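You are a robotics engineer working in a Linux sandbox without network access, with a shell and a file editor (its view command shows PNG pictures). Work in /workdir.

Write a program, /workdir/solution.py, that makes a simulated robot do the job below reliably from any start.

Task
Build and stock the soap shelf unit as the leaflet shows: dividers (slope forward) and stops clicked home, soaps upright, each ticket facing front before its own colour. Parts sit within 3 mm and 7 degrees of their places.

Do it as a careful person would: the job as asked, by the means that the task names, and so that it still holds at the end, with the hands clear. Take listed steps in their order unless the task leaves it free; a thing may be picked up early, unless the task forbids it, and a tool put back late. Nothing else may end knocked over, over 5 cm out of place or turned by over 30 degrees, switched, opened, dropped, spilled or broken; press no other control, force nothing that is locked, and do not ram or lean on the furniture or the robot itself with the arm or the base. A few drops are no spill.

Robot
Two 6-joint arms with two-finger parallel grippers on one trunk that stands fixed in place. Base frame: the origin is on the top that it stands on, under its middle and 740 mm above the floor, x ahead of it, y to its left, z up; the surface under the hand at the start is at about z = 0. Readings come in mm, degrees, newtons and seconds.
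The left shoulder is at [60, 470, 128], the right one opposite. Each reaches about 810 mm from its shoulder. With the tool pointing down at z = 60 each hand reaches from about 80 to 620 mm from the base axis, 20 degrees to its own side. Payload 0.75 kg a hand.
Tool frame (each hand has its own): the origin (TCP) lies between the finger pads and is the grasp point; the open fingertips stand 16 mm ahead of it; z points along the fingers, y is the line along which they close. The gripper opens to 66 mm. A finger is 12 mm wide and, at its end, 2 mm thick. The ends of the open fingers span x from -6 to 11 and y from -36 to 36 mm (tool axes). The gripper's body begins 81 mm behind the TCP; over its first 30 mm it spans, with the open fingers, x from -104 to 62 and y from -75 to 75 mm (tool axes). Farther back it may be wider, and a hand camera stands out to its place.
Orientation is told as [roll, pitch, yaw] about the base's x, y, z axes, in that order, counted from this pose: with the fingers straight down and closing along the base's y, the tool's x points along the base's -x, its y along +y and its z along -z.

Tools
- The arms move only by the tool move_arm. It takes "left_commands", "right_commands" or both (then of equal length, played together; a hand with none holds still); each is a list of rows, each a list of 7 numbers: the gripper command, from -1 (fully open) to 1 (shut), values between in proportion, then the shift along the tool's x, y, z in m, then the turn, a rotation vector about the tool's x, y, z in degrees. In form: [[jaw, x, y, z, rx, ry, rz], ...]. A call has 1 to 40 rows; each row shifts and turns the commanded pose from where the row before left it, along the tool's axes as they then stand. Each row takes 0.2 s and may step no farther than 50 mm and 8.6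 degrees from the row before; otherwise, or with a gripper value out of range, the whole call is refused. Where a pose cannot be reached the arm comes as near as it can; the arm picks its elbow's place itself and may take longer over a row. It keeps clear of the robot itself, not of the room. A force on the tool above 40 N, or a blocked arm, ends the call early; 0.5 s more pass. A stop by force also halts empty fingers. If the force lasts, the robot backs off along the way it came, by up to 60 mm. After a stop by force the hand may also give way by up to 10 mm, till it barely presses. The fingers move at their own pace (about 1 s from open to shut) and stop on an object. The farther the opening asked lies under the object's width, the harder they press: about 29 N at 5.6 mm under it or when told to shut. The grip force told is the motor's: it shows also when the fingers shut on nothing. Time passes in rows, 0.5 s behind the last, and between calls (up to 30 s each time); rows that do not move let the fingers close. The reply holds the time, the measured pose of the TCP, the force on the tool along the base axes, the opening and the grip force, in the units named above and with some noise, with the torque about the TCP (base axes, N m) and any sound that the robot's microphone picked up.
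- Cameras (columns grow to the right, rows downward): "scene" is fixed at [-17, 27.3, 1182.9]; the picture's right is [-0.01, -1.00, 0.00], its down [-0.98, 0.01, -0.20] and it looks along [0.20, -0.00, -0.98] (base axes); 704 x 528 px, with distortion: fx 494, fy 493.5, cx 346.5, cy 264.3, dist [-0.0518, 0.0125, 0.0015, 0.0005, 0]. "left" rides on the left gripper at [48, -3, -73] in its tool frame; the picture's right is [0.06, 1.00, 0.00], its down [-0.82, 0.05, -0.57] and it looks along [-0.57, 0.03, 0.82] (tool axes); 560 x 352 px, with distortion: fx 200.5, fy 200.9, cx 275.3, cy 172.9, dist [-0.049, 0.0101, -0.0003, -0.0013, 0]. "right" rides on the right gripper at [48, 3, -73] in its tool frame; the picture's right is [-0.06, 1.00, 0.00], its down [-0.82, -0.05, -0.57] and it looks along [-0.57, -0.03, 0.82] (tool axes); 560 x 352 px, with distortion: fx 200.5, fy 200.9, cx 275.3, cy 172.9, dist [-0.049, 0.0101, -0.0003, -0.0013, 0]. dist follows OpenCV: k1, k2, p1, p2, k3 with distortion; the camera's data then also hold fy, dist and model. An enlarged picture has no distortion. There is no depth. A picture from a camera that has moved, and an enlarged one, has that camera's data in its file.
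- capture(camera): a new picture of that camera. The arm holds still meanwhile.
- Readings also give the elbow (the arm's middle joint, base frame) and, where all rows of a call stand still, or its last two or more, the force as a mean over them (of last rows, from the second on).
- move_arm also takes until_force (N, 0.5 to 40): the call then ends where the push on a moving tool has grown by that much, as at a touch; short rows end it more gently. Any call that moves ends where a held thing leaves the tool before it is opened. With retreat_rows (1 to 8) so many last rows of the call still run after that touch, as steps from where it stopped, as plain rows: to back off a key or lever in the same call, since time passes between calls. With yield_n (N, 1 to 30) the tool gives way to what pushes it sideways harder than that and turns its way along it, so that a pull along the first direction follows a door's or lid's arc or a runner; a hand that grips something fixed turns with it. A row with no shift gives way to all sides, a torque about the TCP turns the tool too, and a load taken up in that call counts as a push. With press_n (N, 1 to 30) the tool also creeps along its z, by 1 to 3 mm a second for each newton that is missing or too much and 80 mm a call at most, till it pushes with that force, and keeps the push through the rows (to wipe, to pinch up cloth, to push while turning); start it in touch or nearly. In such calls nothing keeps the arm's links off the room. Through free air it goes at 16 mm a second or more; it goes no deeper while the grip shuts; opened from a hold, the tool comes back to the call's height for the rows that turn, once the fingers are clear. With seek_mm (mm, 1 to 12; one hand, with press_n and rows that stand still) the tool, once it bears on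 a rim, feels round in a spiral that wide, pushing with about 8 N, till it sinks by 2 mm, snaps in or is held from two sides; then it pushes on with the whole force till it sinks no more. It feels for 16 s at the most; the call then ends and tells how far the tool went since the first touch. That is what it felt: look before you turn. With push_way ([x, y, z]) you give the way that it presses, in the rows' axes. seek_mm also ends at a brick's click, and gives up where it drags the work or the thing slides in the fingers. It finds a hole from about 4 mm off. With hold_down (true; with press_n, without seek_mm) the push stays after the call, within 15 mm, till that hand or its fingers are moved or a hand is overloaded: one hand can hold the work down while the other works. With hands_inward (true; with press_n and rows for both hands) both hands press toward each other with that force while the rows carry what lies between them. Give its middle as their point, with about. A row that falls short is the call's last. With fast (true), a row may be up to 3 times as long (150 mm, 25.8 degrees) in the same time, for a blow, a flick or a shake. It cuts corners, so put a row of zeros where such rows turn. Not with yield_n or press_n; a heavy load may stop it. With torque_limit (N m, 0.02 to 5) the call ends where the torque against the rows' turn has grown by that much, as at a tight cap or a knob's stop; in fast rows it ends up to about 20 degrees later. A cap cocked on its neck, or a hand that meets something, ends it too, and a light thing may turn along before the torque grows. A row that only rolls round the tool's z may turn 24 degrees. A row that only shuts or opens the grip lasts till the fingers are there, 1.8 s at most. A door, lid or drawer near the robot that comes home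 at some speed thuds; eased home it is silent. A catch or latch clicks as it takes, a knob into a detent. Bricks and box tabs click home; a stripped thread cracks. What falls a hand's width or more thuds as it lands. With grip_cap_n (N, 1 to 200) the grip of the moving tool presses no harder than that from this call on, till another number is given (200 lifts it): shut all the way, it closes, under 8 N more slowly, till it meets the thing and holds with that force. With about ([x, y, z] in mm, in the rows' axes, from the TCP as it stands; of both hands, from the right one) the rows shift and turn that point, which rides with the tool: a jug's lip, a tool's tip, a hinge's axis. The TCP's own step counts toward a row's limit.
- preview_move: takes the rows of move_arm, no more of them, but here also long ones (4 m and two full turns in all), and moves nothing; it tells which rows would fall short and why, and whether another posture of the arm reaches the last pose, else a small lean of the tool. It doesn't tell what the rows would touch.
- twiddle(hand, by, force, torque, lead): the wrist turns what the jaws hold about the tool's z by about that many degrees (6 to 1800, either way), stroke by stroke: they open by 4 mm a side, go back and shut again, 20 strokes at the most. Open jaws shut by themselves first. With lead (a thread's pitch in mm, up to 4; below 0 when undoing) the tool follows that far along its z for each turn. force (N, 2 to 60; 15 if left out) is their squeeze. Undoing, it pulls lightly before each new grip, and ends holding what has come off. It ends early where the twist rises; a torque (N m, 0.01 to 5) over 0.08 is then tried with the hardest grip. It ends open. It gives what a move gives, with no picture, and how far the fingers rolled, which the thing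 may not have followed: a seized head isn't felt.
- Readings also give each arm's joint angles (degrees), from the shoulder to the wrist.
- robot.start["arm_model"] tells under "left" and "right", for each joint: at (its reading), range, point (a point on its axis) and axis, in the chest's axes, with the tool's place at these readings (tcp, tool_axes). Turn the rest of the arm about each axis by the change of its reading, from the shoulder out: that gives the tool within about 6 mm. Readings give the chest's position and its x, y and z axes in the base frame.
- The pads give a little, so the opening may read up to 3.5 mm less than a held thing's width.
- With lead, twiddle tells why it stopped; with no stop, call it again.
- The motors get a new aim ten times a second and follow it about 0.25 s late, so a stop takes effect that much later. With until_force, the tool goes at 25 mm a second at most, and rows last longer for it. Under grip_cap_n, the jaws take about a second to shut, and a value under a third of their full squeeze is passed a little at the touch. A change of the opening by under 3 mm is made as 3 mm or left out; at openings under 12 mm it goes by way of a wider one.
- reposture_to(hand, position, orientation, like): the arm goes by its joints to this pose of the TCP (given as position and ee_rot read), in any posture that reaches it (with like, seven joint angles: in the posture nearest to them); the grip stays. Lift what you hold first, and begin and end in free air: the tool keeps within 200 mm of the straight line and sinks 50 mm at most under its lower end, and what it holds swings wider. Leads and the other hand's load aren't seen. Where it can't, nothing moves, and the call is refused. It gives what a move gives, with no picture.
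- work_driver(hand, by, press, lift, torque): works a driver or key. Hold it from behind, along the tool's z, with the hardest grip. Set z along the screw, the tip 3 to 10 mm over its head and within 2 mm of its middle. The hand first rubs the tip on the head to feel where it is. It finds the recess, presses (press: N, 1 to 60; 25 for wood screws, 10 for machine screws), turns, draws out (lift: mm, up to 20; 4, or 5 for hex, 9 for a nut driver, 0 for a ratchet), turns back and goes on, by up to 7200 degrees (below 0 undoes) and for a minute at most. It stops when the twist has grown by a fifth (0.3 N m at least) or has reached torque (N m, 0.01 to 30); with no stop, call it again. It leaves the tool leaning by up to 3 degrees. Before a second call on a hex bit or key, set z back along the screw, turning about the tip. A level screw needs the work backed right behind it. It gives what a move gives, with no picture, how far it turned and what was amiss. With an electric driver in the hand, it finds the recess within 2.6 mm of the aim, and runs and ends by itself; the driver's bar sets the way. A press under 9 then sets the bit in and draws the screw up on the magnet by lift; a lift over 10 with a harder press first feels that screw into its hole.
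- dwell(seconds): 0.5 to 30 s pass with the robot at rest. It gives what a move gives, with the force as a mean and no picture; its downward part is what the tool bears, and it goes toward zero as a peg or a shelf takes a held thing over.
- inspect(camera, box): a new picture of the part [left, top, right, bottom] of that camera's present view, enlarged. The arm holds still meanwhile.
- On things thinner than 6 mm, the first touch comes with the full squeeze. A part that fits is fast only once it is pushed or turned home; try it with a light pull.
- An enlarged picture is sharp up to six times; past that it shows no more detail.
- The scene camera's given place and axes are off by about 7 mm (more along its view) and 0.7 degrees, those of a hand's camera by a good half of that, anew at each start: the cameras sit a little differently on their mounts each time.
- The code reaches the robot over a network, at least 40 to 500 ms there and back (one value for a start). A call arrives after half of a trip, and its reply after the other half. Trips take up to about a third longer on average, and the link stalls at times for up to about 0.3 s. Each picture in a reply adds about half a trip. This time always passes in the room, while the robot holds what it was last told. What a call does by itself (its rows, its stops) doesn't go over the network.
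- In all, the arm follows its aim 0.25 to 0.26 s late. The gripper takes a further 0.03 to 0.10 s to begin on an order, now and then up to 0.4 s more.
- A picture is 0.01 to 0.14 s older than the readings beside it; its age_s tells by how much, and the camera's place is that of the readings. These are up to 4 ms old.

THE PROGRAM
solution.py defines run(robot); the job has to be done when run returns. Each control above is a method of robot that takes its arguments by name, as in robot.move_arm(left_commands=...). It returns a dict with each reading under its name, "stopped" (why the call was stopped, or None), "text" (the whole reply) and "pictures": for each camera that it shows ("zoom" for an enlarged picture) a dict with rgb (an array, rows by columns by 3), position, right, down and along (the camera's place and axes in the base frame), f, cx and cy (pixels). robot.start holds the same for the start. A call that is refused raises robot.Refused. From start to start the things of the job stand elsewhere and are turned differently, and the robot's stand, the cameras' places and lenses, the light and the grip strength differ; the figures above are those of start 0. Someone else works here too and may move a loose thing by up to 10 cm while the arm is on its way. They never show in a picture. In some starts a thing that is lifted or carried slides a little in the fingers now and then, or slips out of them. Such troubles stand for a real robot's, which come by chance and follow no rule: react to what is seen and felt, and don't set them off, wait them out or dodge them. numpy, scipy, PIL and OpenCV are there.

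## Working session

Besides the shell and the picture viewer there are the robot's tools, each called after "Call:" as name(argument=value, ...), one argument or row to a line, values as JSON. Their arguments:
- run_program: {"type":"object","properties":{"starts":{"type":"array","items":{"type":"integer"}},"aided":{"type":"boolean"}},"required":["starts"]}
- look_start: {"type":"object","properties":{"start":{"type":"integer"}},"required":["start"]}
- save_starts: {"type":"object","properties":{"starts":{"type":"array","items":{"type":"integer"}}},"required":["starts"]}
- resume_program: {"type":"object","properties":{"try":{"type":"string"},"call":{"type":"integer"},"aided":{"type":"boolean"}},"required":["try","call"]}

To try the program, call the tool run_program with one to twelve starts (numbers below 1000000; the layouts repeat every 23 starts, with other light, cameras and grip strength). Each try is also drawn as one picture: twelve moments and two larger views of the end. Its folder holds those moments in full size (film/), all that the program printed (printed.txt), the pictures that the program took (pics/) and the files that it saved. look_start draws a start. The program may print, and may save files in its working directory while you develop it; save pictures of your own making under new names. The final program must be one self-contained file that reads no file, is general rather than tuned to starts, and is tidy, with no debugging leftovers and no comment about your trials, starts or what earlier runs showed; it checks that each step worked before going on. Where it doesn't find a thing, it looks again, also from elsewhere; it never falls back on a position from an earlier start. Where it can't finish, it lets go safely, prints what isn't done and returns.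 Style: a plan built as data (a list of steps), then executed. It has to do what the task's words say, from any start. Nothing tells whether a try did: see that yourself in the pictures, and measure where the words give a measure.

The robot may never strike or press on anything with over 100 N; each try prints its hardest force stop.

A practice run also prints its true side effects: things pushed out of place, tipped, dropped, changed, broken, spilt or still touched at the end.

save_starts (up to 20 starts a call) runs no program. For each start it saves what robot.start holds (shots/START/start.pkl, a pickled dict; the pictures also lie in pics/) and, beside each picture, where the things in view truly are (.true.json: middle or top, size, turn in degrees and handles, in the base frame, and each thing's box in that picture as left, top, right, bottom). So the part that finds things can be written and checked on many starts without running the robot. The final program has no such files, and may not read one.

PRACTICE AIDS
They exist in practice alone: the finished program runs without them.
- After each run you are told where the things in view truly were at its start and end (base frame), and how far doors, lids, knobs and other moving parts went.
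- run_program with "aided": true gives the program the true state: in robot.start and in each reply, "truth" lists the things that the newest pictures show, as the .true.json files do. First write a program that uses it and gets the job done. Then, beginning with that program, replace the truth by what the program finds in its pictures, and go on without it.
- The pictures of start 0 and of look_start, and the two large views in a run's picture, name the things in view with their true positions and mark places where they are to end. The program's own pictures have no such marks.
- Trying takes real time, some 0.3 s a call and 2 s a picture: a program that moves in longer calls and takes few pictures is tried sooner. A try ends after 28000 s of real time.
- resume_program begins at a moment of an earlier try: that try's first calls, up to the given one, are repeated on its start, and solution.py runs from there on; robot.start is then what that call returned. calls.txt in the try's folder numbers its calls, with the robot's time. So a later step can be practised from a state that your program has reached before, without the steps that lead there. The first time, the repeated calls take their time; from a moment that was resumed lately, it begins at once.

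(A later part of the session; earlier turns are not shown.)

```bash
cd /workdir && cat src/a_geometry.py src/b_picture.py src/c_models.py
```

```text
import collections
import functools
import itertools
import math
from dataclasses import dataclass, replace

import cv2
import numpy as np
from scipy.optimize import least_squares
from scipy.spatial import ConvexHull
from scipy.spatial.transform import Rotation


# ---------------------------------------------------------------- geometry (mm, degrees)

def turn(axis, degrees):
    """Rotation matrix about the coordinate axis 0, 1 or 2."""
    c, s = math.cos(math.radians(degrees)), math.sin(math.radians(degrees))
    i, j = (axis + 1) % 3, (axis + 2) % 3
    m = np.eye(3)
    m[i, i], m[i, j], m[j, i], m[j, j] = c, -s, s, c
    return m


def frame(position=(0, 0, 0), rotation=None):
    t = np.eye(4)
    t[:3, 3] = position
    if rotation is not None:
        t[:3, :3] = rotation
    return t


def flat(x, y, yaw=0.0, z=0.0):
    return frame((x, y, z), turn(2, yaw))


def inverse(t):
    return frame(-t[:3, :3].T @ t[:3, 3], t[:3, :3].T)


def apply(t, points):
    return np.asarray(points, float) @ t[:3, :3].T + t[:3, 3]


def twist(six):
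    """Frame from a shift and a rotation vector."""
    return frame(six[:3], cv2.Rodrigues(np.radians(np.asarray(six[3:], float)))[0])


def untwist(t):
    return np.r_[t[:3, 3], Rotation.from_matrix(t[:3, :3]).as_rotvec(degrees=True)]


def shifted(t, offset):
    return frame(t[:3, 3] + offset, t[:3, :3])


def yaw_of(t):
    return math.degrees(math.atan2(t[1, 0], t[0, 0]))


def levelled(t):
    return flat(t[0, 3], t[1, 3], yaw_of(t))


def distance(a, b):
    return float(np.linalg.norm(a[:3, 3] - b[:3, 3]))


def wrap(degrees, period=360.0):
    return (degrees + period / 2) % period - period / 2


def unit(v):
    return v / np.maximum(np.linalg.norm(v, axis=-1, keepdims=True), 1e-9)


def between(a, b, share):
    step = untwist(inverse(a) @ b)
    return a @ twist(step * share)


DOWN = np.diag([-1.0, 1.0, -1.0])


# ---------------------------------------------------------------- arm kinematics

UPPER_ARM = np.array([60.0, 0.0, 300.0])
FOREARM = 300.0
HAND = 200.0
JOINT_AXES = (2, 1, 1, 2, 1, 2)
JOINT_LOW = np.array([-172.0, -100.0, 4.0, -172.0, -102.0, -172.0])
JOINT_HIGH = np.array([172.0, 68.0, 174.0, 172.0, 123.0, 172.0])


def chain(shoulder, q):
    """Tool frame, joint points and joint axes for the joint angles q."""
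    links = (None, UPPER_ARM, (0, 0, FOREARM), None, (0, 0, HAND), None)
    rotation, point = np.eye(3), np.array(shoulder, float)
    points, axes = [], []
    for axis, angle, link in zip(JOINT_AXES, q, links):
        points.append(point)
        axes.append(rotation[:, axis])
        rotation = rotation @ turn(axis, angle)
        if link is not None:
            point = point + rotation @ link
    return frame(point, rotation), np.array(points), np.array(axes)


def joints_for(shoulder, tool):
    """Joint angles (elbow up, wrist unflipped) of a tool frame; out of reach, the elbow is straight."""
    wrist = tool[:3, 3] - HAND * tool[:3, 2] - shoulder
    upper, span = np.linalg.norm(UPPER_ARM), np.linalg.norm(wrist)
    bend = (span ** 2 - upper ** 2 - FOREARM ** 2) / (2 * upper * FOREARM)
    bend = math.acos(np.clip(bend, -1, 1))
    crook = math.atan2(UPPER_ARM[0], UPPER_ARM[2])
    lean = math.atan2(math.hypot(wrist[0], wrist[1]), wrist[2])
    lean -= math.atan2(FOREARM * math.sin(bend), upper + FOREARM * math.cos(bend))
    q = np.degrees([math.atan2(wrist[1], wrist[0]), lean - crook, bend + crook])
    m = (turn(2, q[0]) @ turn(1, q[1] + q[2])).T @ tool[:3, :3]
    hand = (math.atan2(m[1, 2], m[0, 2]), math.acos(np.clip(m[2, 2], -1, 1)), math.atan2(m[2, 1], -m[2, 0]))
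    return np.r_[q, np.degrees(hand)]
# ---------------------------------------------------------------- pictures

class Picture:
    """A picture with its lens and its camera's frame as read."""

    def __init__(self, data):
        self.rgb = np.ascontiguousarray(data["rgb"], dtype=np.uint8)
        axes = np.array([data["right"], data["down"], data["along"]], float).T
        self.pose = frame(data["position"], Rotation.from_matrix(axes).as_matrix())
        self.focal = np.array([data["f"], data.get("fy", data["f"])], float)
        self.centre = np.array([data["cx"], data["cy"]], float)
        self.lens = np.array(data.get("dist", np.zeros(5)), float)
        self.size = np.array(self.rgb.shape[1::-1])
        self.tones = tones_of(self.rgb)

    def project(self, points):
        """Pixels of points given in the camera's frame."""
        depth = np.maximum(points[..., 2], 1e-3)
        x, y = np.clip(points[..., 0] / depth, -3, 3), np.clip(points[..., 1] / depth, -3, 3)
        k1, k2, p1, p2, k3 = self.lens
        r = x * x + y * y
        swell = 1 + r * (k1 + r * (k2 + r * k3))
        bent = (x * swell + 2 * p1 * x * y + p2 * (r + 2 * x * x), y * swell + 2 * p2 * x * y + p1 * (r + 2 * y * y))
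        return np.stack(bent, -1) * self.focal + self.centre

    def rays(self, pixels):
        """Directions, in the camera's frame, of pixels."""
        pixels = np.asarray(pixels, float)
        rays = np.concatenate([(pixels - self.centre) / self.focal, np.ones(pixels.shape[:-1] + (1,))], -1)
        for _ in range(8 if self.lens.any() else 0):
            rays[..., :2] += (pixels - self.project(rays)) / self.focal
        return rays

    def holds(self, pixels, margin=2.0):
        return np.all((pixels >= margin) & (pixels <= self.size - 1 - margin), -1)

    def sample(self, pixels, image=None):
        """Values of an image (the tones by default) at pixels of any array shape."""
        image = self.tones if image is None else image
        spots = np.asarray(pixels, np.float32).reshape(-1, 2)
        padded = np.zeros((-(-len(spots) // 512) * 512 or 512, 2), np.float32)
        padded[:len(spots)] = spots
        found = cv2.remap(image, padded.reshape(-1, 512, 2), None, cv2.INTER_LINEAR, borderMode=cv2.BORDER_REPLICATE)
        return found.reshape((-1,) + image.shape[2:])[:len(spots)].reshape(np.shape(pixels)[:-1] + image.shape[2:])


def tones_of(rgb):
    """Brightness and two colour channels: warm and green."""
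    r, g, b = np.moveaxis(rgb.astype(np.float32) + 4, -1, 0)
    return np.dstack([(r + g + b) / 3, r - b, g - (r + b) / 2])


@dataclass
class Grid:
    """A level grid of cells in some frame: rows run along x, columns along y."""
    low: tuple
    high: tuple
    step: float

    def points(self, z):
        x, y = (np.arange(a, b + 1e-6, self.step) for a, b in zip(self.low, self.high))
        x, y = np.meshgrid(x, y, indexing="ij")
        return np.dstack([x, y, np.full_like(x, z)])

    def place(self, row, column):
        return self.low[0] + row * self.step, self.low[1] + column * self.step


def from_above(picture, camera, grid, z, image=None):
    """The picture laid on a level plane, and the cells that it covers."""
    points = apply(inverse(camera), grid.points(z))
    pixels = picture.project(points)
    return picture.sample(pixels, image), picture.holds(pixels) & (points[..., 2] > 10)


def best_match(image, grid, pattern, yaws, reach, within=np.inf):
    """Score and level frame at which a pattern (a function of x, y) agrees best with a laid-out image."""
    half = int(reach / grid.step)
    offsets = np.arange(-half, half + 1) * grid.step
    x, y = np.meshgrid(offsets, offsets, indexing="ij")
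    padded = cv2.copyMakeBorder(image.astype(np.float32), half, half, half, half, cv2.BORDER_CONSTANT, value=0)
    outside = np.linalg.norm(grid.points(0.0), axis=-1) > within
    best = (-np.inf, None)
    for yaw in yaws:
        c, s = math.cos(math.radians(yaw)), math.sin(math.radians(yaw))
        scores = cv2.matchTemplate(padded, pattern(c * x + s * y, c * y - s * x).astype(np.float32), cv2.TM_CCORR)
        scores[outside] = -np.inf
        row, column = np.unravel_index(np.argmax(scores), scores.shape)
        if scores[row, column] > best[0]:
            best = (float(scores[row, column]), flat(*grid.place(row, column), yaw))
    return best
# ---------------------------------------------------------------- shapes of the things

# Rough tones (log brightness against the table, warm, green) of each material's top and side.
TONES = {
    "table": ((0.0, -0.1, 0.0), (0.0, -0.1, 0.0)),
    "base": ((0.0, -0.15, 0.0), (-0.9, 0.1, 0.2)),
    "slot": ((-1.5, -0.1, 0.0), (-1.5, -0.1, 0.0)),
    "wood": ((0.15, 0.65, 0.0), (-0.5, 0.7, 0.0)),
    "white": ((0.75, 0.0, 0.0), (0.0, 0.15, 0.0)),
    "grey": ((0.5, -0.1, 0.0), (-0.25, 0.1, 0.0)),
    "dark": ((-0.35, -0.1, 0.0), (-1.0, 0.1, 0.0)),
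    "green": ((0.2, 0.1, 0.55), (-0.6, 0.15, 0.8)),
    "pink": ((0.5, 0.35, -0.4), (-0.25, 0.45, -0.55)),
    "orange": ((0.4, 1.05, 0.0), (-0.35, 1.4, -0.05)),
    "black": ((-1.3, 0.0, 0.0), (-1.3, 0.0, 0.0)),
    "finger": ((-2.0, 0.0, 0.0), (-2.0, 0.0, 0.0)),
}
TONE_TABLE = np.array([math.exp(light) * np.array([1, warm, green])
                       for pair in TONES.values() for light, warm, green in pair], np.float32)
TONE_INDEX = {name: 2 * i for i, name in enumerate(TONES)}
COLOURS = ("green", "pink", "orange")
CHAMFER = 1.2


class Solid:
    """A convex body with its faces, and points along its edges."""

    def __init__(self, corners, material, slots=(), spacing=1.5, edges=True):
        self.corners = np.array(corners, float)
        self.slots = np.array(slots, float).reshape(-1, 4)
        self.planes = np.unique(np.round(ConvexHull(self.corners).equations, 6) + 0.0, axis=0)
        self.tones = TONE_INDEX[material] + (self.planes[:, 2] < 0.5)
        on = np.abs(self.corners @ self.planes[:, :3].T + self.planes[:, 3]) < 1e-2
        count = len(self.corners) if edges else 0
        lines = [(self.corners[i], self.corners[j]) for i in range(count) for j in range(i) if (on[i] & on[j]).sum() > 1]
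        self.directions = np.unique(np.round([unit(b - a) for a, b in lines], 3).reshape(-1, 3), axis=0)
        top = self.corners[:, 2].max()
        for x, y, half_x, half_y in self.slots:
            for wider in (0, CHAMFER):
                rim = [np.array([x + i * (half_x + wider), y + j * (half_y + wider), top - CHAMFER + wider])
                       for i, j in ((1, 1), (1, -1), (-1, -1), (-1, 1))]
                lines += [(rim[i], rim[i - 1]) for i in range(4)]
        points, ways, numbers = [np.zeros((0, 3))], [np.zeros((0, 3))], [np.zeros(0, int)]
        for number, (a, b) in enumerate(lines):
            count = max(2, int(np.linalg.norm(b - a) / spacing))
            points.append(a + (b - a) * ((np.arange(count) + 0.5) / count)[:, None])
            ways.append(np.tile(unit(b - a), (count, 1)))
            numbers.append(np.full(count, number))
        self.points, self.ways, self.lines = (np.concatenate(part) for part in (points, ways, numbers))

    def depth(self, points):
        """Distance of points from the body, at the least; below zero inside."""
        return (points @ self.planes[:, :3].T + self.planes[:, 3]).max(-1)

    def hit(self, origin, rays):
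        """Ray lengths to the surface (inf on a miss) and the tones found there."""
        slope = rays @ self.planes[:, :3].T
        slope[np.abs(slope) < 1e-9] = 1e-9
        length = -(self.planes[:, :3] @ origin + self.planes[:, 3]) / slope
        entry = np.where(slope < 0, length, -np.inf)
        face, near = entry.argmax(1), entry.max(1)
        near = np.where((near < np.where(slope > 0, length, np.inf).min(1)) & (near > 0), near, np.inf)
        tones = self.tones[face]
        if len(self.slots):
            deeper = near + CHAMFER / np.maximum(-rays[:, 2], 1e-3)
            entered = self.in_slot(origin + rays * np.minimum(near, 1e6)[:, None], CHAMFER)
            sunk = entered & self.in_slot(origin + rays * np.minimum(deeper, 1e6)[:, None], 0)
            near, tones = np.where(entered, deeper, near), np.where(sunk, TONE_INDEX["slot"], tones)
        return near, tones

    def in_slot(self, points, wider):
        return np.all(np.abs(points[:, None, :2] - self.slots[:, :2]) < self.slots[:, 2:] + wider, -1).any(1)


def block(xs, ys, zs, material, **options):
    return Solid([(x, y, z) for x in xs for y in ys for z in zs], material, **options)


@dataclass(frozen=True, eq=False)
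class Shape:
    """A part's body. Its frame lies in the middle of its foot: x across its faces, z up."""
    kind: str
    solids: tuple
    thickness: float
    length: float
    height: float


def plate_shape(kind, material, thickness, length, height, *extras):
    body = block((-thickness / 2, thickness / 2), (-length / 2, length / 2), (0, height), material)
    return Shape(kind, (body,) + extras, thickness, length, height)


DIVIDER_OUTLINE = ((-50, 0), (50, 0), (50, 30), (14, 58), (-46, 58), (-50, 54))
DIVIDER = Shape("divider", (Solid([(x, y, z) for x in (-2, 2) for y, z in DIVIDER_OUTLINE], "white"),), 4, 100, 58)
FRONT_STOP = plate_shape("front stop", "grey", 4, 48, 34)
RIB = Solid([(x, y, z) for y in (-1.5, 1.5) for x, z in ((2, 10), (16, 10), (2, 40))], "dark")
BACK_STOP = plate_shape("back stop", "dark", 4, 36, 60, RIB)
TICKETS = {colour: plate_shape("ticket", colour, 3, 48, 34) for colour in COLOURS}
SOAP_BANDS = [block(xs, (-26.9, 26.9), (0, 12), "white") for xs in ((-13.55, -13.3), (13.3, 13.55))]
SOAPS = {colour: plate_shape("soap", colour, 27, 54, 84, *SOAP_BANDS) for colour in COLOURS}

TABLE = block((-3000, 3000), (-3000, 3000), (-50, 0), "table", edges=False)

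# The base's frame lies on the table under its middle, x toward its back, y to the left.
DECK = 18.0
SLOT_FLOOR = 9.0
LANES = (64.0, 0.0, -64.0)
DIVIDER_YS = (96.0, 32.0, -32.0, -96.0)
DIVIDER_X, BACK_STOP_X, FRONT_STOP_X, TICKET_X = 9.1, 33.2, -28.0, -57.1
RIM = 0.3
BASE_SLOTS = [(DIVIDER_X, y, 50 + RIM, 2 + RIM) for y in DIVIDER_YS] + [
    (x, y, shape.thickness / 2 + RIM, shape.length / 2 + RIM) for y in LANES
    for x, shape in ((BACK_STOP_X, BACK_STOP), (FRONT_STOP_X, FRONT_STOP), (TICKET_X, TICKETS["green"]))]
BASE = block((-72, 72), (-112, 112), (0, DECK), "base", slots=BASE_SLOTS)

# The rack's frame lies on the table under its middle ticket, x toward the dividers.
RACK_TOP, RACK_FLOOR = 14.0, 6.0
RACK = block((-17, 255), (-98, 98), (0, RACK_TOP), "wood", spacing=2.5)
RACK_DIVIDER_XS = (130.0, 166.0, 202.0, 238.0)
RACK_FRONT_STOP_X, RACK_BACK_STOP_X = 40.0, 80.0


def wedge(material, *sections, **options):
    """Convex body through rectangles (z, xs, ys)."""
    return Solid([(x, y, z) for z, xs, ys in sections for x in xs for y in ys], material, **options)


# The hand in the tool's frame: one finger with the grip shut, and the body behind the fingers.
TIP = 16.0
FINGER_END, FINGER_WAIST = (TIP, (-1.1, 9.1), (0, 1.4)), (-24, (-14.8, 17.2), (3.9, 19.5))
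FINGER_ROOT = wedge("finger", (-22, (-15, 18), (3.7, 20)), (-50, (-27, 28), (6.5, 37)), (-81, (-27, 28), (9, 42)), spacing=4)
FINGER_SEEN = (wedge("black", FINGER_END, FINGER_WAIST, spacing=1.0), FINGER_ROOT)
FINGER = (wedge("finger", (TIP, (-6, 10), (-0.4, 2.2)), (-24, (-16, 18), (3.3, 20.3)), spacing=3), FINGER_ROOT)
HAND_BODY = (block((-45, 62), (-75, 75), (-220, -81), "finger", spacing=50),
             block((-104, -45), (-30, 30), (-150, -81), "finger", spacing=50),
             block((34, 62), (-16, 16), (-81, -66), "finger", spacing=50))
PINCH = np.array([3.0, 0.0, 12.0])


def fingers(opening, solids=FINGER):
    """Both fingers as (solid, frame in the tool)."""
    sides = frame((0, opening / 2, 0)), frame((0, -opening / 2, 0), np.diag([1.0, -1.0, 1.0]))
    return [(solid, side) for side in sides for solid in solids]


def hand(opening):
    return fingers(opening) + [(solid, np.eye(4)) for solid in HAND_BODY]


def placed(shape, pose):
    return [(solid, pose) for solid in shape.solids]


def moved(t, bodies):
    return [(solid, t @ pose) for solid, pose in bodies]


def gap(body, other):
    """The widest gap between two convex bodies along any axis that could part them."""
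    (a, b), t = (body[0], other[0]), inverse(other[1]) @ body[1]
    crossed = np.cross((a.directions @ t[:3, :3].T)[:, None], b.directions).reshape(-1, 3)
    axes = np.vstack([a.planes[:, :3] @ t[:3, :3].T, b.planes[:, :3], unit(crossed[np.abs(crossed).max(1) > 0.05])])
    first, second = apply(t, a.corners) @ axes.T, b.corners @ axes.T
    return np.maximum(first.min(0) - second.max(0), second.min(0) - first.max(0)).max()


class Obstacles:
    """Bodies to keep clear of."""

    def __init__(self, bodies):
        self.bodies = bodies
        corners = [apply(pose, solid.corners) for solid, pose in bodies]
        self.low, self.high = np.array([c.min(0) for c in corners]), np.array([c.max(0) for c in corners])

    def clearance(self, bodies, enough):
        """The least gap to some moving bodies, or `enough` where it is wider."""
        for solid, pose in bodies:
            corners = apply(pose, solid.corners)
            apart = np.maximum(self.low - corners.max(0), corners.min(0) - self.high).max(1)
            for index in np.flatnonzero(apart < enough):
                enough = min(enough, gap((solid, pose), self.bodies[index]))
        return enough


def cast(rays, bodies):
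    """Lengths and tones of what the camera's rays meet first among bodies in the camera's frame."""
    nearest, tones = np.full(len(rays), np.inf), np.zeros(len(rays), int)
    for solid, pose in bodies:
        length, tone = solid.hit(-pose[:3, 3] @ pose[:3, :3], rays @ pose[:3, :3])
        closer = length < nearest
        nearest[closer], tones[closer] = length[closer], tone[closer]
    return nearest, tones
```

```bash
cd /workdir && cat src/d_fitting.py src/e_survey.py
```

```text
# ---------------------------------------------------------------- fitting shapes to a picture

@dataclass
class Edges:
    """Points on a model's edges that a picture should show; a contrast of zero means either way."""
    points: np.ndarray
    ways: np.ndarray
    lines: np.ndarray
    contrast: np.ndarray


@dataclass
class Fit:
    """A model's frame in the camera, what the picture tells of it, and how much of it was seen."""
    pose: np.ndarray
    information: np.ndarray
    seen: int
    share: float


def normals_of(picture, pose, points, ways):
    pixels = picture.project(apply(pose, points))
    along = unit(picture.project(apply(pose, points + 0.2 * ways)) - pixels)
    return pixels, np.stack([-along[:, 1], along[:, 0]], 1)


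def visible_edges(picture, pose, model, scenery, screens):
    """The model's edge points in view. Scenery (model's frame) and screens (camera's) only hide."""
    points = np.concatenate([apply(t, solid.points) for solid, t in model])
    ways = np.concatenate([solid.ways @ t[:3, :3].T for solid, t in model])
    lines = np.concatenate([solid.lines + 200 * i for i, (solid, _) in enumerate(model)])
    seen = apply(pose, points)
    pixels, normals = normals_of(picture, pose, points, ways)
    keep = (seen[:, 2] > 20) & picture.holds(pixels, 4) & (np.abs(np.sum(unit(seen) * (ways @ pose[:3, :3].T), 1)) < 0.97)
    points, ways, lines, seen, pixels, normals = (a[keep] for a in (points, ways, lines, seen, pixels, normals))
    bodies = moved(pose, model + scenery) + screens
    distance = np.linalg.norm(seen, axis=1)
    keep = cast(unit(seen), bodies)[0] > distance - 0.3
    points, ways, lines, seen, pixels, normals = (a[keep] for a in (points, ways, lines, seen, pixels, normals))
    side = normals * (0.25 * picture.focal[0] / seen[:, 2])[:, None]
    ahead, behind = (cast(unit(picture.rays(pixels + s)), bodies)[1] for s in (side, -side))
    contrast = (TONE_TABLE[ahead] - TONE_TABLE[behind]) / (TONE_TABLE[ahead, :1] + TONE_TABLE[behind, :1]) * (2, 3, 3)
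    contrast = unit(contrast) * (np.linalg.norm(contrast, axis=1) > 0.3)[:, None]
    keep = (ahead != behind) & (np.maximum(ahead, behind) < TONE_INDEX["finger"])
    return Edges(points[keep], ways[keep], lines[keep], contrast[keep])


def edge_responses(picture, pose, edges, reach):
    """For each point, how well the picture shows its edge at offsets along its normal."""
    pixels, normals = normals_of(picture, pose, edges.points, edges.ways)
    offsets = np.arange(-math.ceil(reach) - 1.5, math.ceil(reach) + 1.6, 0.5)
    spots = pixels[:, None] + normals[:, None] * offsets[:, None]
    along = np.stack([normals[:, 1], -normals[:, 0]], 1)[:, None]
    profile = sum(picture.sample(spots + k * along) for k in (-1, 0, 1)) / 3
    profile = profile / profile[..., :1].mean(1, keepdims=True)
    rise = (profile[:, 5:-1] + profile[:, 6:] + profile[:, 4:-2] - profile[:, :-6] - profile[:, 1:-5] - profile[:, 2:-4]) / 3
    rise = np.where(edges.contrast.any(1)[:, None], np.einsum("noc,nc->no", rise, edges.contrast),
                    np.linalg.norm(rise, axis=2))
    return pixels, normals, offsets[3:-3], rise * picture.holds(spots[:, 3:-3], 1.5)


def edge_peaks(offsets, rise, reach):
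    """Offset and strength of the best edge on each normal; near ones count for more."""
    peak = (rise[:, 1:-1] >= rise[:, :-2]) & (rise[:, 1:-1] > rise[:, 2:])
    worth = np.sqrt(np.clip(rise[:, 1:-1], 0, 0.6)) * peak * np.exp(-0.5 * (offsets[1:-1] / reach) ** 2)
    best, row = worth.argmax(1), np.arange(len(rise))
    before, at, after = rise[row, best], rise[row, best + 1], rise[row, best + 2]
    fine = 0.25 * (before - after) / np.minimum(before - 2 * at + after, -1e-6)
    return offsets[best + 1] + np.clip(fine, -0.25, 0.25), np.where(worth[row, best] > 0, at, 0.0)


def edge_slopes(picture, pose, points, normals):
    """Pixels that each point moves along its normal per mm and degree of the model."""
    seen = apply(pose, points)
    pixels = picture.project(seen)
    slope = np.stack([np.sum((picture.project(seen + 0.01 * pose[:3, i]) - pixels) * normals, 1) for i in range(3)], 1) * 100
    return np.hstack([slope, np.radians(np.cross(points, slope))])


def fit_edges(picture, guess, doubt, model, scenery=(), screens=(), reaches=(8, 5, 3, 2, 1.5), start=None):
    """Fit a model's frame in the camera to the picture; doubt is the covariance of the guess."""
    pose, prior = guess if start is None else start, np.linalg.inv(doubt)
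    information, good = np.zeros((6, 6)), np.zeros(0, bool)
    for round_, reach in enumerate(reaches):
        if round_ % 2 == 0:
            edges = visible_edges(picture, pose, model, list(scenery), list(screens))
        if len(edges.points) < 6:
            return Fit(guess, np.zeros((6, 6)), 0, 0.0)
        pixels, normals, offsets, rise = edge_responses(picture, pose, edges, reach)
        found, strength = edge_peaks(offsets, rise, reach)
        slopes = edge_slopes(picture, pose, edges.points, normals)
        # The points of one edge err together, so a long edge counts for less than its length.
        crowd = np.bincount(edges.lines)[edges.lines]
        blur = 0.25 + 0.1 * picture.focal[0] / apply(pose, edges.points)[:, 2]
        trust = np.clip((strength - 0.04) / 0.2, 0, 1) / blur ** 2 / (1 + crowd / 4)
        off, step = untwist(inverse(guess) @ pose), np.zeros(6)
        for scale in (reach, reach, reach / 1.5, reach / 2, reach / 2):
            miss = found - slopes @ step
            weight = trust / (1 + (miss / (scale * np.maximum(blur / 0.5, 1))) ** 2) ** 2
            information = slopes.T @ (slopes * weight[:, None])
            step = np.linalg.solve(information + prior, slopes.T @ (weight * found) - prior @ off)
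        pose = pose @ twist(step)
        good = (np.abs(found - slopes @ step) < 2.5 * blur) & (strength > 0.08)
    return Fit(pose, information, int(good.sum()), float(good.mean()))


def reaches_for(picture, guess, doubt):
    """How many pixels to search on each side of an edge, round by round."""
    reach = np.clip(3 * math.sqrt(np.trace(doubt[:3, :3])) * picture.focal[0] / np.linalg.norm(guess[:3, 3]), 4, 20)
    return (reach, reach, reach / 1.5, reach / 2, 3, 2, 1.5, 1.5) if reach > 5 else (4, 3, 2, 1.5)


def spread(shift, angle):
    """Covariance of a frame from the spreads of its three shifts and three turns."""
    return np.diag(np.r_[np.broadcast_to(shift, 3), np.broadcast_to(angle, 3)].astype(float) ** 2)


def adjoint(t):
    """Matrix that carries a small motion (mm, degrees) of frame t into the frame that t is given in."""
    r = t[:3, :3]
    return np.block([[r, np.radians(np.cross(t[:3, 3], r.T).T)], [np.zeros((3, 3)), r]])


def carried(doubt, t):
    a = adjoint(t)
    return a @ doubt @ a.T
# ---------------------------------------------------------------- calibration of arms and cameras

SIDES = ("left", "right")


def tool_reading(reply, side):
    rotation = Rotation.from_euler("xyz", reply[side + "_ee_rot"], degrees=True).as_matrix()
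    return frame(reply[side + "_position"], rotation @ DOWN)


def gravity_torques(shoulder, q):
    """Rough load on each joint from the arm's own weight, in N m."""
    tool, points, axes = chain(shoulder, q)
    masses = ((1, (points[1] + points[2]) / 2, 0.8), (2, 0.6 * points[2] + 0.4 * points[3], 0.8),
              (5, points[4] + 70 * tool[:3, 2], 1.0))
    torques = np.zeros(6)
    for last, centre, kilograms in masses:
        lever = (centre - points) / 1000
        torques[:last + 1] += (9.81 * kilograms * (axes[:, 1] * lever[:, 0] - axes[:, 0] * lever[:, 1]))[:last + 1]
    return torques


class Survey:
    """Joint offsets, camera mounts and fixture frames, estimated together from all fits so far."""

    ARM_SPREAD = [1.5, 1.5, 1.5, 4, 3, 3] + [1e-3, 0.1, 0.15, 0.3, 0.3, 1e-3] + [3, 3, 4, 0.4, 0.4, 0.4]
    UNMODELLED = spread(0.3, 0.1)
    FIRST = {"left": 0, "right": 18, "scene": 36, "base": 42, "rack": 45}

    def __init__(self, start):
        chest = np.array(start["chest position"], float)
        self.shoulders = {side: chest + start["arm_model"][side]["point"][1] for side in SIDES}
        self.mounts = {side: inverse(tool_reading(start, side)) @ Picture(start["pictures"][side]).pose for side in SIDES}
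        self.doubt = np.diag(np.square(2 * self.ARM_SPREAD + [6, 6, 9, 0.6, 0.6, 0.6] + 6 * [1]))
        self.values = np.zeros(len(self.doubt))
        self.fixtures = set()
        self.fold()

    def fold(self):
        """Let the estimate as it stands replace the sightings behind it."""
        self.anchor, self.firmness, self.sightings = self.values.copy(), np.linalg.inv(self.doubt), []

    def loosen(self, name, shift, angle):
        """Allow for a fixture having moved."""
        own = self.FIRST[name] + np.arange(3)
        self.doubt[own, own] += np.square([shift, shift, angle])
        self.fold()

    def set_fixture(self, name, pose):
        self.fixtures.add(name)
        self.values[self.FIRST[name]:][:3] = pose[0, 3], pose[1, 3], yaw_of(pose)
        self.loosen(name, 25.0, 4.0)

    def fixture(self, name):
        return flat(*self.values[self.FIRST[name]:][:3])

    def true_joints(self, side, q):
        own = self.values[self.FIRST[side]:]
        return q + own[:6] + own[6:12] * gravity_torques(self.shoulders[side], q)

    def tool(self, side, q):
        """Where the tool truly is when the joints read q."""
        return chain(self.shoulders[side], self.true_joints(side, q))[0]

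    def joints(self, side, tool):
        """The joint readings at which the tool truly is at this frame."""
        true = joints_for(self.shoulders[side], tool)
        return 2 * true - self.true_joints(side, true)

    def mount(self, side):
        first = self.FIRST[side]
        return self.mounts[side] @ twist(self.values[first + 12:first + 18])

    def stance(self, camera, picture):
        """What the readings say of a picture's camera: its frame, or its arm's joints and their loads."""
        if camera == "scene":
            return picture.pose
        q = joints_for(self.shoulders[camera], picture.pose @ inverse(self.mounts[camera]))
        return q, gravity_torques(self.shoulders[camera], q)

    def viewpoint(self, camera, stance):
        """A camera's true frame, and how each estimated value moves it."""
        first, slopes = self.FIRST[camera], np.zeros((6, len(self.values)))
        if camera == "scene":
            pose = stance @ twist(self.values[first:first + 6])
            slopes[:, first:first + 6] = adjoint(pose)
            return pose, slopes
        q, load = stance
        own = self.values[first:]
        tool, points, axes = chain(self.shoulders[camera], q + own[:6] + own[6:12] * load)
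        pose = tool @ self.mount(camera)
        screws = np.vstack([np.radians(np.cross(points, axes)).T, axes.T])
        slopes[:, first:first + 18] = np.hstack([screws, screws * load, adjoint(pose)])
        return pose, slopes

    def camera(self, camera, picture):
        return self.viewpoint(camera, self.stance(camera, picture))[0]

    def expected(self, camera, stance, name):
        """The frame of a fixture (or of the fingers) in the camera, and its slopes."""
        if name == "fingers":
            first, slopes = self.FIRST[camera], np.zeros((6, len(self.values)))
            slopes[:, first + 12:first + 18] = -adjoint(self.mount(camera))
            return inverse(self.mount(camera)), slopes
        pose, slopes = self.viewpoint(camera, stance)
        standing, first = self.fixture(name), self.FIRST[name]
        slopes = -adjoint(inverse(standing)) @ slopes
        slopes[:2, first:first + 2], slopes[5, first + 2] = standing[:2, :2].T, 1
        return inverse(pose) @ standing, slopes

    def predict(self, camera, picture, name):
        """The frame in the camera at which to look for a fixture (or the fingers), and its doubt."""
        pose, slopes = self.expected(camera, self.stance(camera, picture), name)
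        return pose, slopes @ self.doubt @ slopes.T + self.UNMODELLED

    def add(self, camera, picture, name, fit):
        if len(self.sightings) >= 20:
            self.fold()
        floor = spread(0.15, 0.2) if name == "fingers" else self.UNMODELLED
        weight = np.linalg.solve(np.eye(6) + fit.information @ floor / 2, fit.information / 2)
        self.sightings.append((camera, self.stance(camera, picture), name, inverse(fit.pose), weight))
        self.solve(robust=False)
        self.solve(robust=True)

    def solve(self, robust):
        matrix, pull = self.firmness.copy(), self.firmness @ (self.anchor - self.values)
        for camera, stance, name, seen, weight in self.sightings:
            pose, slopes = self.expected(camera, stance, name)
            miss = untwist(seen @ pose)
            if robust:
                weight = weight / (1 + miss @ weight @ miss / 30)
            matrix += slopes.T @ weight @ slopes
            pull -= slopes.T @ weight @ miss
        self.doubt = np.linalg.inv(matrix)
        self.values = self.values + self.doubt @ pull
```

```bash
cd /workdir && cat src/f_finding.py src/g_arm.py
```

```text
# ---------------------------------------------------------------- finding things roughly

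BENCH = Grid((-40, -640), (640, 560), 2.0)


def ramp(values, zero, one):
    return np.clip((values - zero) / (one - zero), 0, 1).astype(np.float32)


def likeness(picture):
    """For each colour, how surely each pixel has it (0 to 1), with the camera's cast taken out."""
    warm, green = (picture.tones[..., i] / (picture.tones[..., 0] + 5) for i in (1, 2))
    grey = (np.abs(warm) < 0.35) & (np.abs(green) < 0.12)
    if grey.mean() > 0.1:
        warm, green = warm - np.median(warm[grey]), green - np.median(green[grey])
    level = 1 - ramp(np.abs(green), 0.1, 0.2)
    return {"green": ramp(green - 0.3 * np.abs(warm), 0.05, 0.2), "pink": ramp(-green - 0.12 * np.abs(warm), 0.04, 0.14),
            "orange": ramp(warm, 0.3, 0.6) * level, "wood": ramp(warm, 0.15, 0.35) * level}


def contrast_pattern(inside, around):
    return inside / inside.sum() - around / around.sum()


def slot_pattern(x, y):
    slots = np.any([(abs(x - a) < w + 0.5) & (abs(y - b) < n + 0.5) for a, b, w, n in BASE.slots], 0)
    return contrast_pattern(slots, (abs(x) < 70) & (abs(y) < 110) & ~slots)


def board_pattern(x, y):
    (x0, y0), (x1, y1) = RACK.corners.min(0)[:2], RACK.corners.max(0)[:2]
    outside = np.maximum(np.maximum(x0 - x, x - x1), np.maximum(y0 - y, y - y1))
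    return contrast_pattern((outside < 0) & (outside > -25), (outside > 0) & (outside < 20))


def find_base(picture, camera, grid, yaws, within=np.inf, screens=()):
    """Score and frame of the base's pattern of dark slots."""
    light, covered = from_above(picture, camera, grid, DECK, picture.tones[..., 0])
    rays = unit(apply(inverse(camera), grid.points(DECK))).reshape(-1, 3)
    covered &= np.isinf(cast(rays, screens)[0]).reshape(covered.shape)
    light = np.log(np.where(covered, light, np.median(light))).astype(np.float32)
    dark = np.clip(cv2.morphologyEx(light, cv2.MORPH_BLACKHAT, np.ones((7, 7))), 0, 0.6)
    return best_match(dark * covered, grid, slot_pattern, yaws, 135, within)


def find_rack(picture, camera, passed=()):
    """Score and frame of a wooden board of the rack's size, away from the frames already passed over."""
    grid = Grid(BENCH.low, BENCH.high, 4.0)
    wood, covered = from_above(picture, camera, grid, RACK_TOP, likeness(picture)["wood"])
    for pose in passed:
        covered &= RACK.depth(apply(inverse(pose), grid.points(RACK_TOP / 2))) > 10
    return best_match(wood * covered, grid, board_pattern, np.arange(-30, 31, 2), 300)


def outline(picture, pose, solid):
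    """Corner pixels of a convex body's outline; pose is its frame in the camera."""
    return cv2.convexHull(picture.project(apply(pose, solid.corners)).astype(np.float32))[:, 0]


def filled(polygon, size):
    mask = np.zeros(size[::-1], np.uint8)
    return cv2.fillConvexPoly(mask, np.round(polygon * 16).astype(np.int32), 1, shift=4).astype(np.float32)


def point_at(picture, camera, pixel, z):
    """The point at height z that a pixel shows."""
    ray = camera[:3, :3] @ picture.rays(pixel)
    return camera[:3, 3] + ray * (z - camera[2, 3]) / min(ray[2], -1e-3)


def match_outline(picture, camera, image, pixel, solid, rests):
    """Gain, fill and frame of the rest, near a pixel, in which a body's outline covers most of an image."""
    best = (-np.inf, 0.0, None)
    for rest in rests:
        centre = apply(rest, solid.corners).mean(0)
        pose = shifted(rest, point_at(picture, camera, pixel, centre[2]) - centre)
        polygon = outline(picture, inverse(camera) @ pose, solid)
        corner, size = np.floor(polygon.min(0)), np.ceil(np.ptp(polygon, axis=0)).astype(int) + 2
        if size.max() > picture.size.max():
            continue
        pattern, room = filled(polygon - corner, size), int(size.max() * 0.5)
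        window = cv2.warpAffine(2 * image - 1, np.c_[np.eye(2), room - corner], tuple(size + 2 * room), borderValue=-0.3)
        _, gain, _, spot = cv2.minMaxLoc(cv2.matchTemplate(window, pattern, cv2.TM_CCORR))
        if gain > best[0]:
            place = point_at(picture, camera, pixel + np.subtract(spot, room), centre[2])
            best = (gain, (gain / pattern.sum() + 1) / 2, shifted(rest, place - centre))
    return best


def find_coloured(picture, camera, image, solid, rests, most=8):
    """Frames at which a body's outline is filled with a colour and stands free of it."""
    image, untried, found = image.copy(), image.copy(), []
    for _ in range(most):
        _, strength, _, pixel = cv2.minMaxLoc(cv2.blur(untried, (9, 9)))
        if strength < 0.55:
            break
        _, fill, pose = match_outline(picture, camera, image, np.array(pixel, float), solid, rests)
        if pose is not None:
            middle = picture.project(apply(inverse(camera) @ pose, solid.corners.mean(0)))
            _, fill, pose = match_outline(picture, camera, image, middle, solid, rests)
        cv2.circle(untried, pixel, 8, 0, -1)
        if pose is None:
            continue
        polygon = outline(picture, inverse(camera) @ pose, solid)
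        inside, near, far = (filled(polygon.mean(0) + (polygon - polygon.mean(0)) * k, picture.size) for k in (1, 1.2, 1.6))
        untried *= 1 - near
        if fill > 0.62 and np.sum(image * (far - near)) < 0.4 * np.sum(far - near):
            found.append((fill, pose))
            image *= 1 - inside
    return found
# ---------------------------------------------------------------- moving one arm

WIDEST = 66.0
UP = np.array([0.0, 0.0, 1.0])


class Trouble(Exception):
    """Something did not come out as planned."""


def tool_at(position, yaw=0.0, tilt=0.0):
    """A tool frame pointing down; a tilt leans the wrist toward the hand camera's side."""
    return frame(position, turn(2, yaw) @ turn(1, -tilt) @ DOWN)


def raised(t, height):
    return shifted(t, height * UP)


class Arm:
    """One arm, led ahead of its wanted joint angles by as much as friction holds each joint back."""

    SLACK = np.array([0.08, 0.85, 0.45, 0.12, 0.2, 0.12])
    SCATTER = np.array([0.05, 0.3, 0.12, 0.15, 0.12, 0.12])
    SAG = np.array([0, -0.22, 0, 0, 0, 0])
    STIFFNESS = np.array([0.75, 4.0, 3.6, 1.3, 0.65, 0.18])
    CHOICES = [np.flatnonzero([number >> joint & 1 for joint in range(6)]) for number in range(1, 64)]
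    LONGEST = 598.0

    def __init__(self, robot, survey, side):
        self.robot, self.survey, self.side = robot, survey, side
        self.shoulder = survey.shoulders[side]
        self.outward = 1 if side == "left" else -1
        self.sounds = []
        self.read(robot.start)
        self.aim, self.opening = self.q.copy(), WIDEST
        self.leads = np.array([-self.SLACK, self.SLACK]) - self.sag(self.q)
        self.load = None
        self.parked = False

    def read(self, reply):
        self.reply = reply
        self.width = reply[self.side + "_gripper_width"]
        self.q = joints_for(self.shoulder, tool_reading(reply, self.side))

    @property
    def tool(self):
        return self.survey.tool(self.side, self.q)

    @property
    def point(self):
        """The point of the tool that matters: the foot of what it holds, or else the pads."""
        return PINCH if self.load is None else self.load.pose[:3, 3]

    def span(self, tool):
        return np.linalg.norm(tool[:3, 3] - HAND * tool[:3, 2] - self.shoulder)

    def joints(self, tool):
        """Joint readings for a tool frame, leaned outward about the point as far as the arm's length asks."""
        pivot = frame(apply(tool, self.point))
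        axis = unit(np.cross(pivot[:3, 3] - self.shoulder, UP))
        low, high, leaned = 0.0, 70.0, tool
        for _ in range(12 if self.span(tool) > self.LONGEST else 0):
            lean = (low + high) / 2
            leaned = pivot @ twist(np.r_[0, 0, 0, lean * axis]) @ inverse(pivot) @ tool
            low, high = (lean, high) if self.span(leaned) > self.LONGEST else (low, lean)
        return self.survey.joints(self.side, leaned)

    def sag(self, q):
        return self.SAG * gravity_torques(self.shoulder, q)

    def led(self, q, way):
        """The command under which the joints arrive at q, each moving its way (-1 to 1)."""
        return q + self.sag(q) + self.leads.mean(0) + way * (self.leads[1] - self.leads[0]) / 2

    def line(self, tools, step, start=None):
        """Joint angles along the straight ways through some tool frames."""
        path, start = [], self.tool if start is None else start
        for tool in tools:
            count = int(np.linalg.norm(tool[:3, 3] - start[:3, 3]) / step) + 1
            path += [self.joints(between(start, tool, (i + 1) / count)) for i in range(count)]
            start = tool
        return path

    def rows(self, aims):
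        """The rows that take the command through these joint angles."""
        rows, last = [], self.aim
        for aim in aims:
            for count in itertools.count(1):
                tools = [chain(self.shoulder, last + (aim - last) * i / count)[0] for i in range(count + 1)]
                steps = np.array([untwist(inverse(a) @ b) for a, b in zip(tools, tools[1:])])
                if np.linalg.norm(steps[:, :3], axis=1).max() < 40 and np.linalg.norm(steps[:, 3:], axis=1).max() < 8.4:
                    break
            jaw = 1 - 2 * self.opening / WIDEST
            rows += [[jaw, *(step[:3] / 1000).tolist(), *step[3:].tolist()] for step in steps]
            last = aim
        return rows

    def command(self, aims, **options):
        """Send the command through these joint angles; False if the robot cut the move short."""
        rows, self.parked = self.rows(aims), False
        for first in range(0, len(rows), 40):
            self.read(self.robot.move_arm(**{self.side + "_commands": rows[first:first + 40]}, **options))
            self.sounds.append(str(self.reply.get("heard", "")))
            if self.reply["stopped"] or "out of reach" in self.reply["text"]:
                self.aim = self.q.copy()
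                return False
        self.aim = aims[-1]
        return True

    def heard(self, sound):
        return any(sound in words for words in self.sounds)

    def follow(self, path, free=True):
        """Move through joint angles. In free air, learn the leads from where the joints come to rest."""
        aims, last, way = [], self.q, np.zeros(6)
        for q in path:
            moving = np.abs(q - last) > 0.02
            turned = np.where(moving, np.sign(q - last), way)
            if np.any((turned != way)[1:3]):
                aims.append(self.led(last, 0.8 * turned + 0.2 * way))
            last, way = q, turned
            aims.append(self.led(q, way))
        if not self.command(aims + aims[-1:]):
            raise Trouble(f"the {self.side} arm was stopped: {self.reply['stopped'] or 'out of reach'}")
        if free:
            self.leads += np.clip(last - self.q, -1.5, 1.5) * np.abs(way) * (0.55 + 0.25 * np.outer([-1, 1], way))
            self.leads[0] = np.minimum(self.leads[0], self.leads[1] - self.SLACK * 0.6)

    def go(self, *tools, step=10.0, free=True):
        self.follow(self.line(tools, step), free)

    def miss(self, tool):
        """Shift of the point and turn, in the robot's axes, still wanting to a tool frame."""
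        now = self.tool
        turned = Rotation.from_matrix(tool[:3, :3] @ now[:3, :3].T).as_rotvec(degrees=True)
        return np.r_[apply(tool, self.point) - apply(now, self.point), turned]

    def slopes(self):
        """Shift of the point and turn of the tool for a degree of each joint."""
        tool, points, axes = chain(self.shoulder, self.survey.true_joints(self.side, self.q))
        return np.vstack([np.radians(np.cross(axes, apply(tool, self.point) - points)).T, axes.T])

    def correction(self, tool, slack):
        """The small move of as few joints as pays, toward a tool frame."""
        slopes, miss, best = self.slopes() / slack[:, None], self.miss(tool) / slack, (np.inf, None)
        for joints in self.CHOICES:
            step = np.zeros(6)
            step[joints] = np.linalg.lstsq(slopes[:, joints], miss, rcond=None)[0]
            cost = np.sum((slopes @ step - miss) ** 2) + np.sum((slopes[:, joints] * self.SCATTER[joints]) ** 2)
            if cost < best[0]:
                best = (cost, step)
        return self.q + best[1]

    def settle(self, tool, slack, tries=7):
        """Correct until the tool is at a frame, within a slack for each shift and turn that grows with each try."""
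        slack = np.array(slack, float)
        for attempt in range(tries):
            if np.all(np.abs(self.miss(tool)) < slack * (1 + 0.1 * attempt)):
                break
            self.follow([self.correction(tool, slack)])

    def push(self, newtons):
        """Bear straight down on what the point rests on."""
        torques = -newtons * np.degrees(self.slopes()[2]) / 1000
        self.command([self.led(self.q, np.clip(torques, -1, 1)) + torques / self.STIFFNESS] * 2)

    def set_jaw(self, opening, **options):
        self.opening = float(np.clip(opening, 0, WIDEST))
        self.command([self.led(self.q, 0)] * 5, **options)

    def park(self):
        """Draw the hand up and in, then swing it out to its own side."""
        if not self.parked:
            rest = joints_for(self.shoulder, tool_at((300, 520 * self.outward, 260), 10 * self.outward))
            lift = self.line([raised(self.tool, max(0.0, 150 - apply(self.tool, self.point)[2]))], 25)
            self.follow(lift + [np.r_[lift[-1][0], rest[1:5], lift[-1][5]], rest])
            self.parked = True
```

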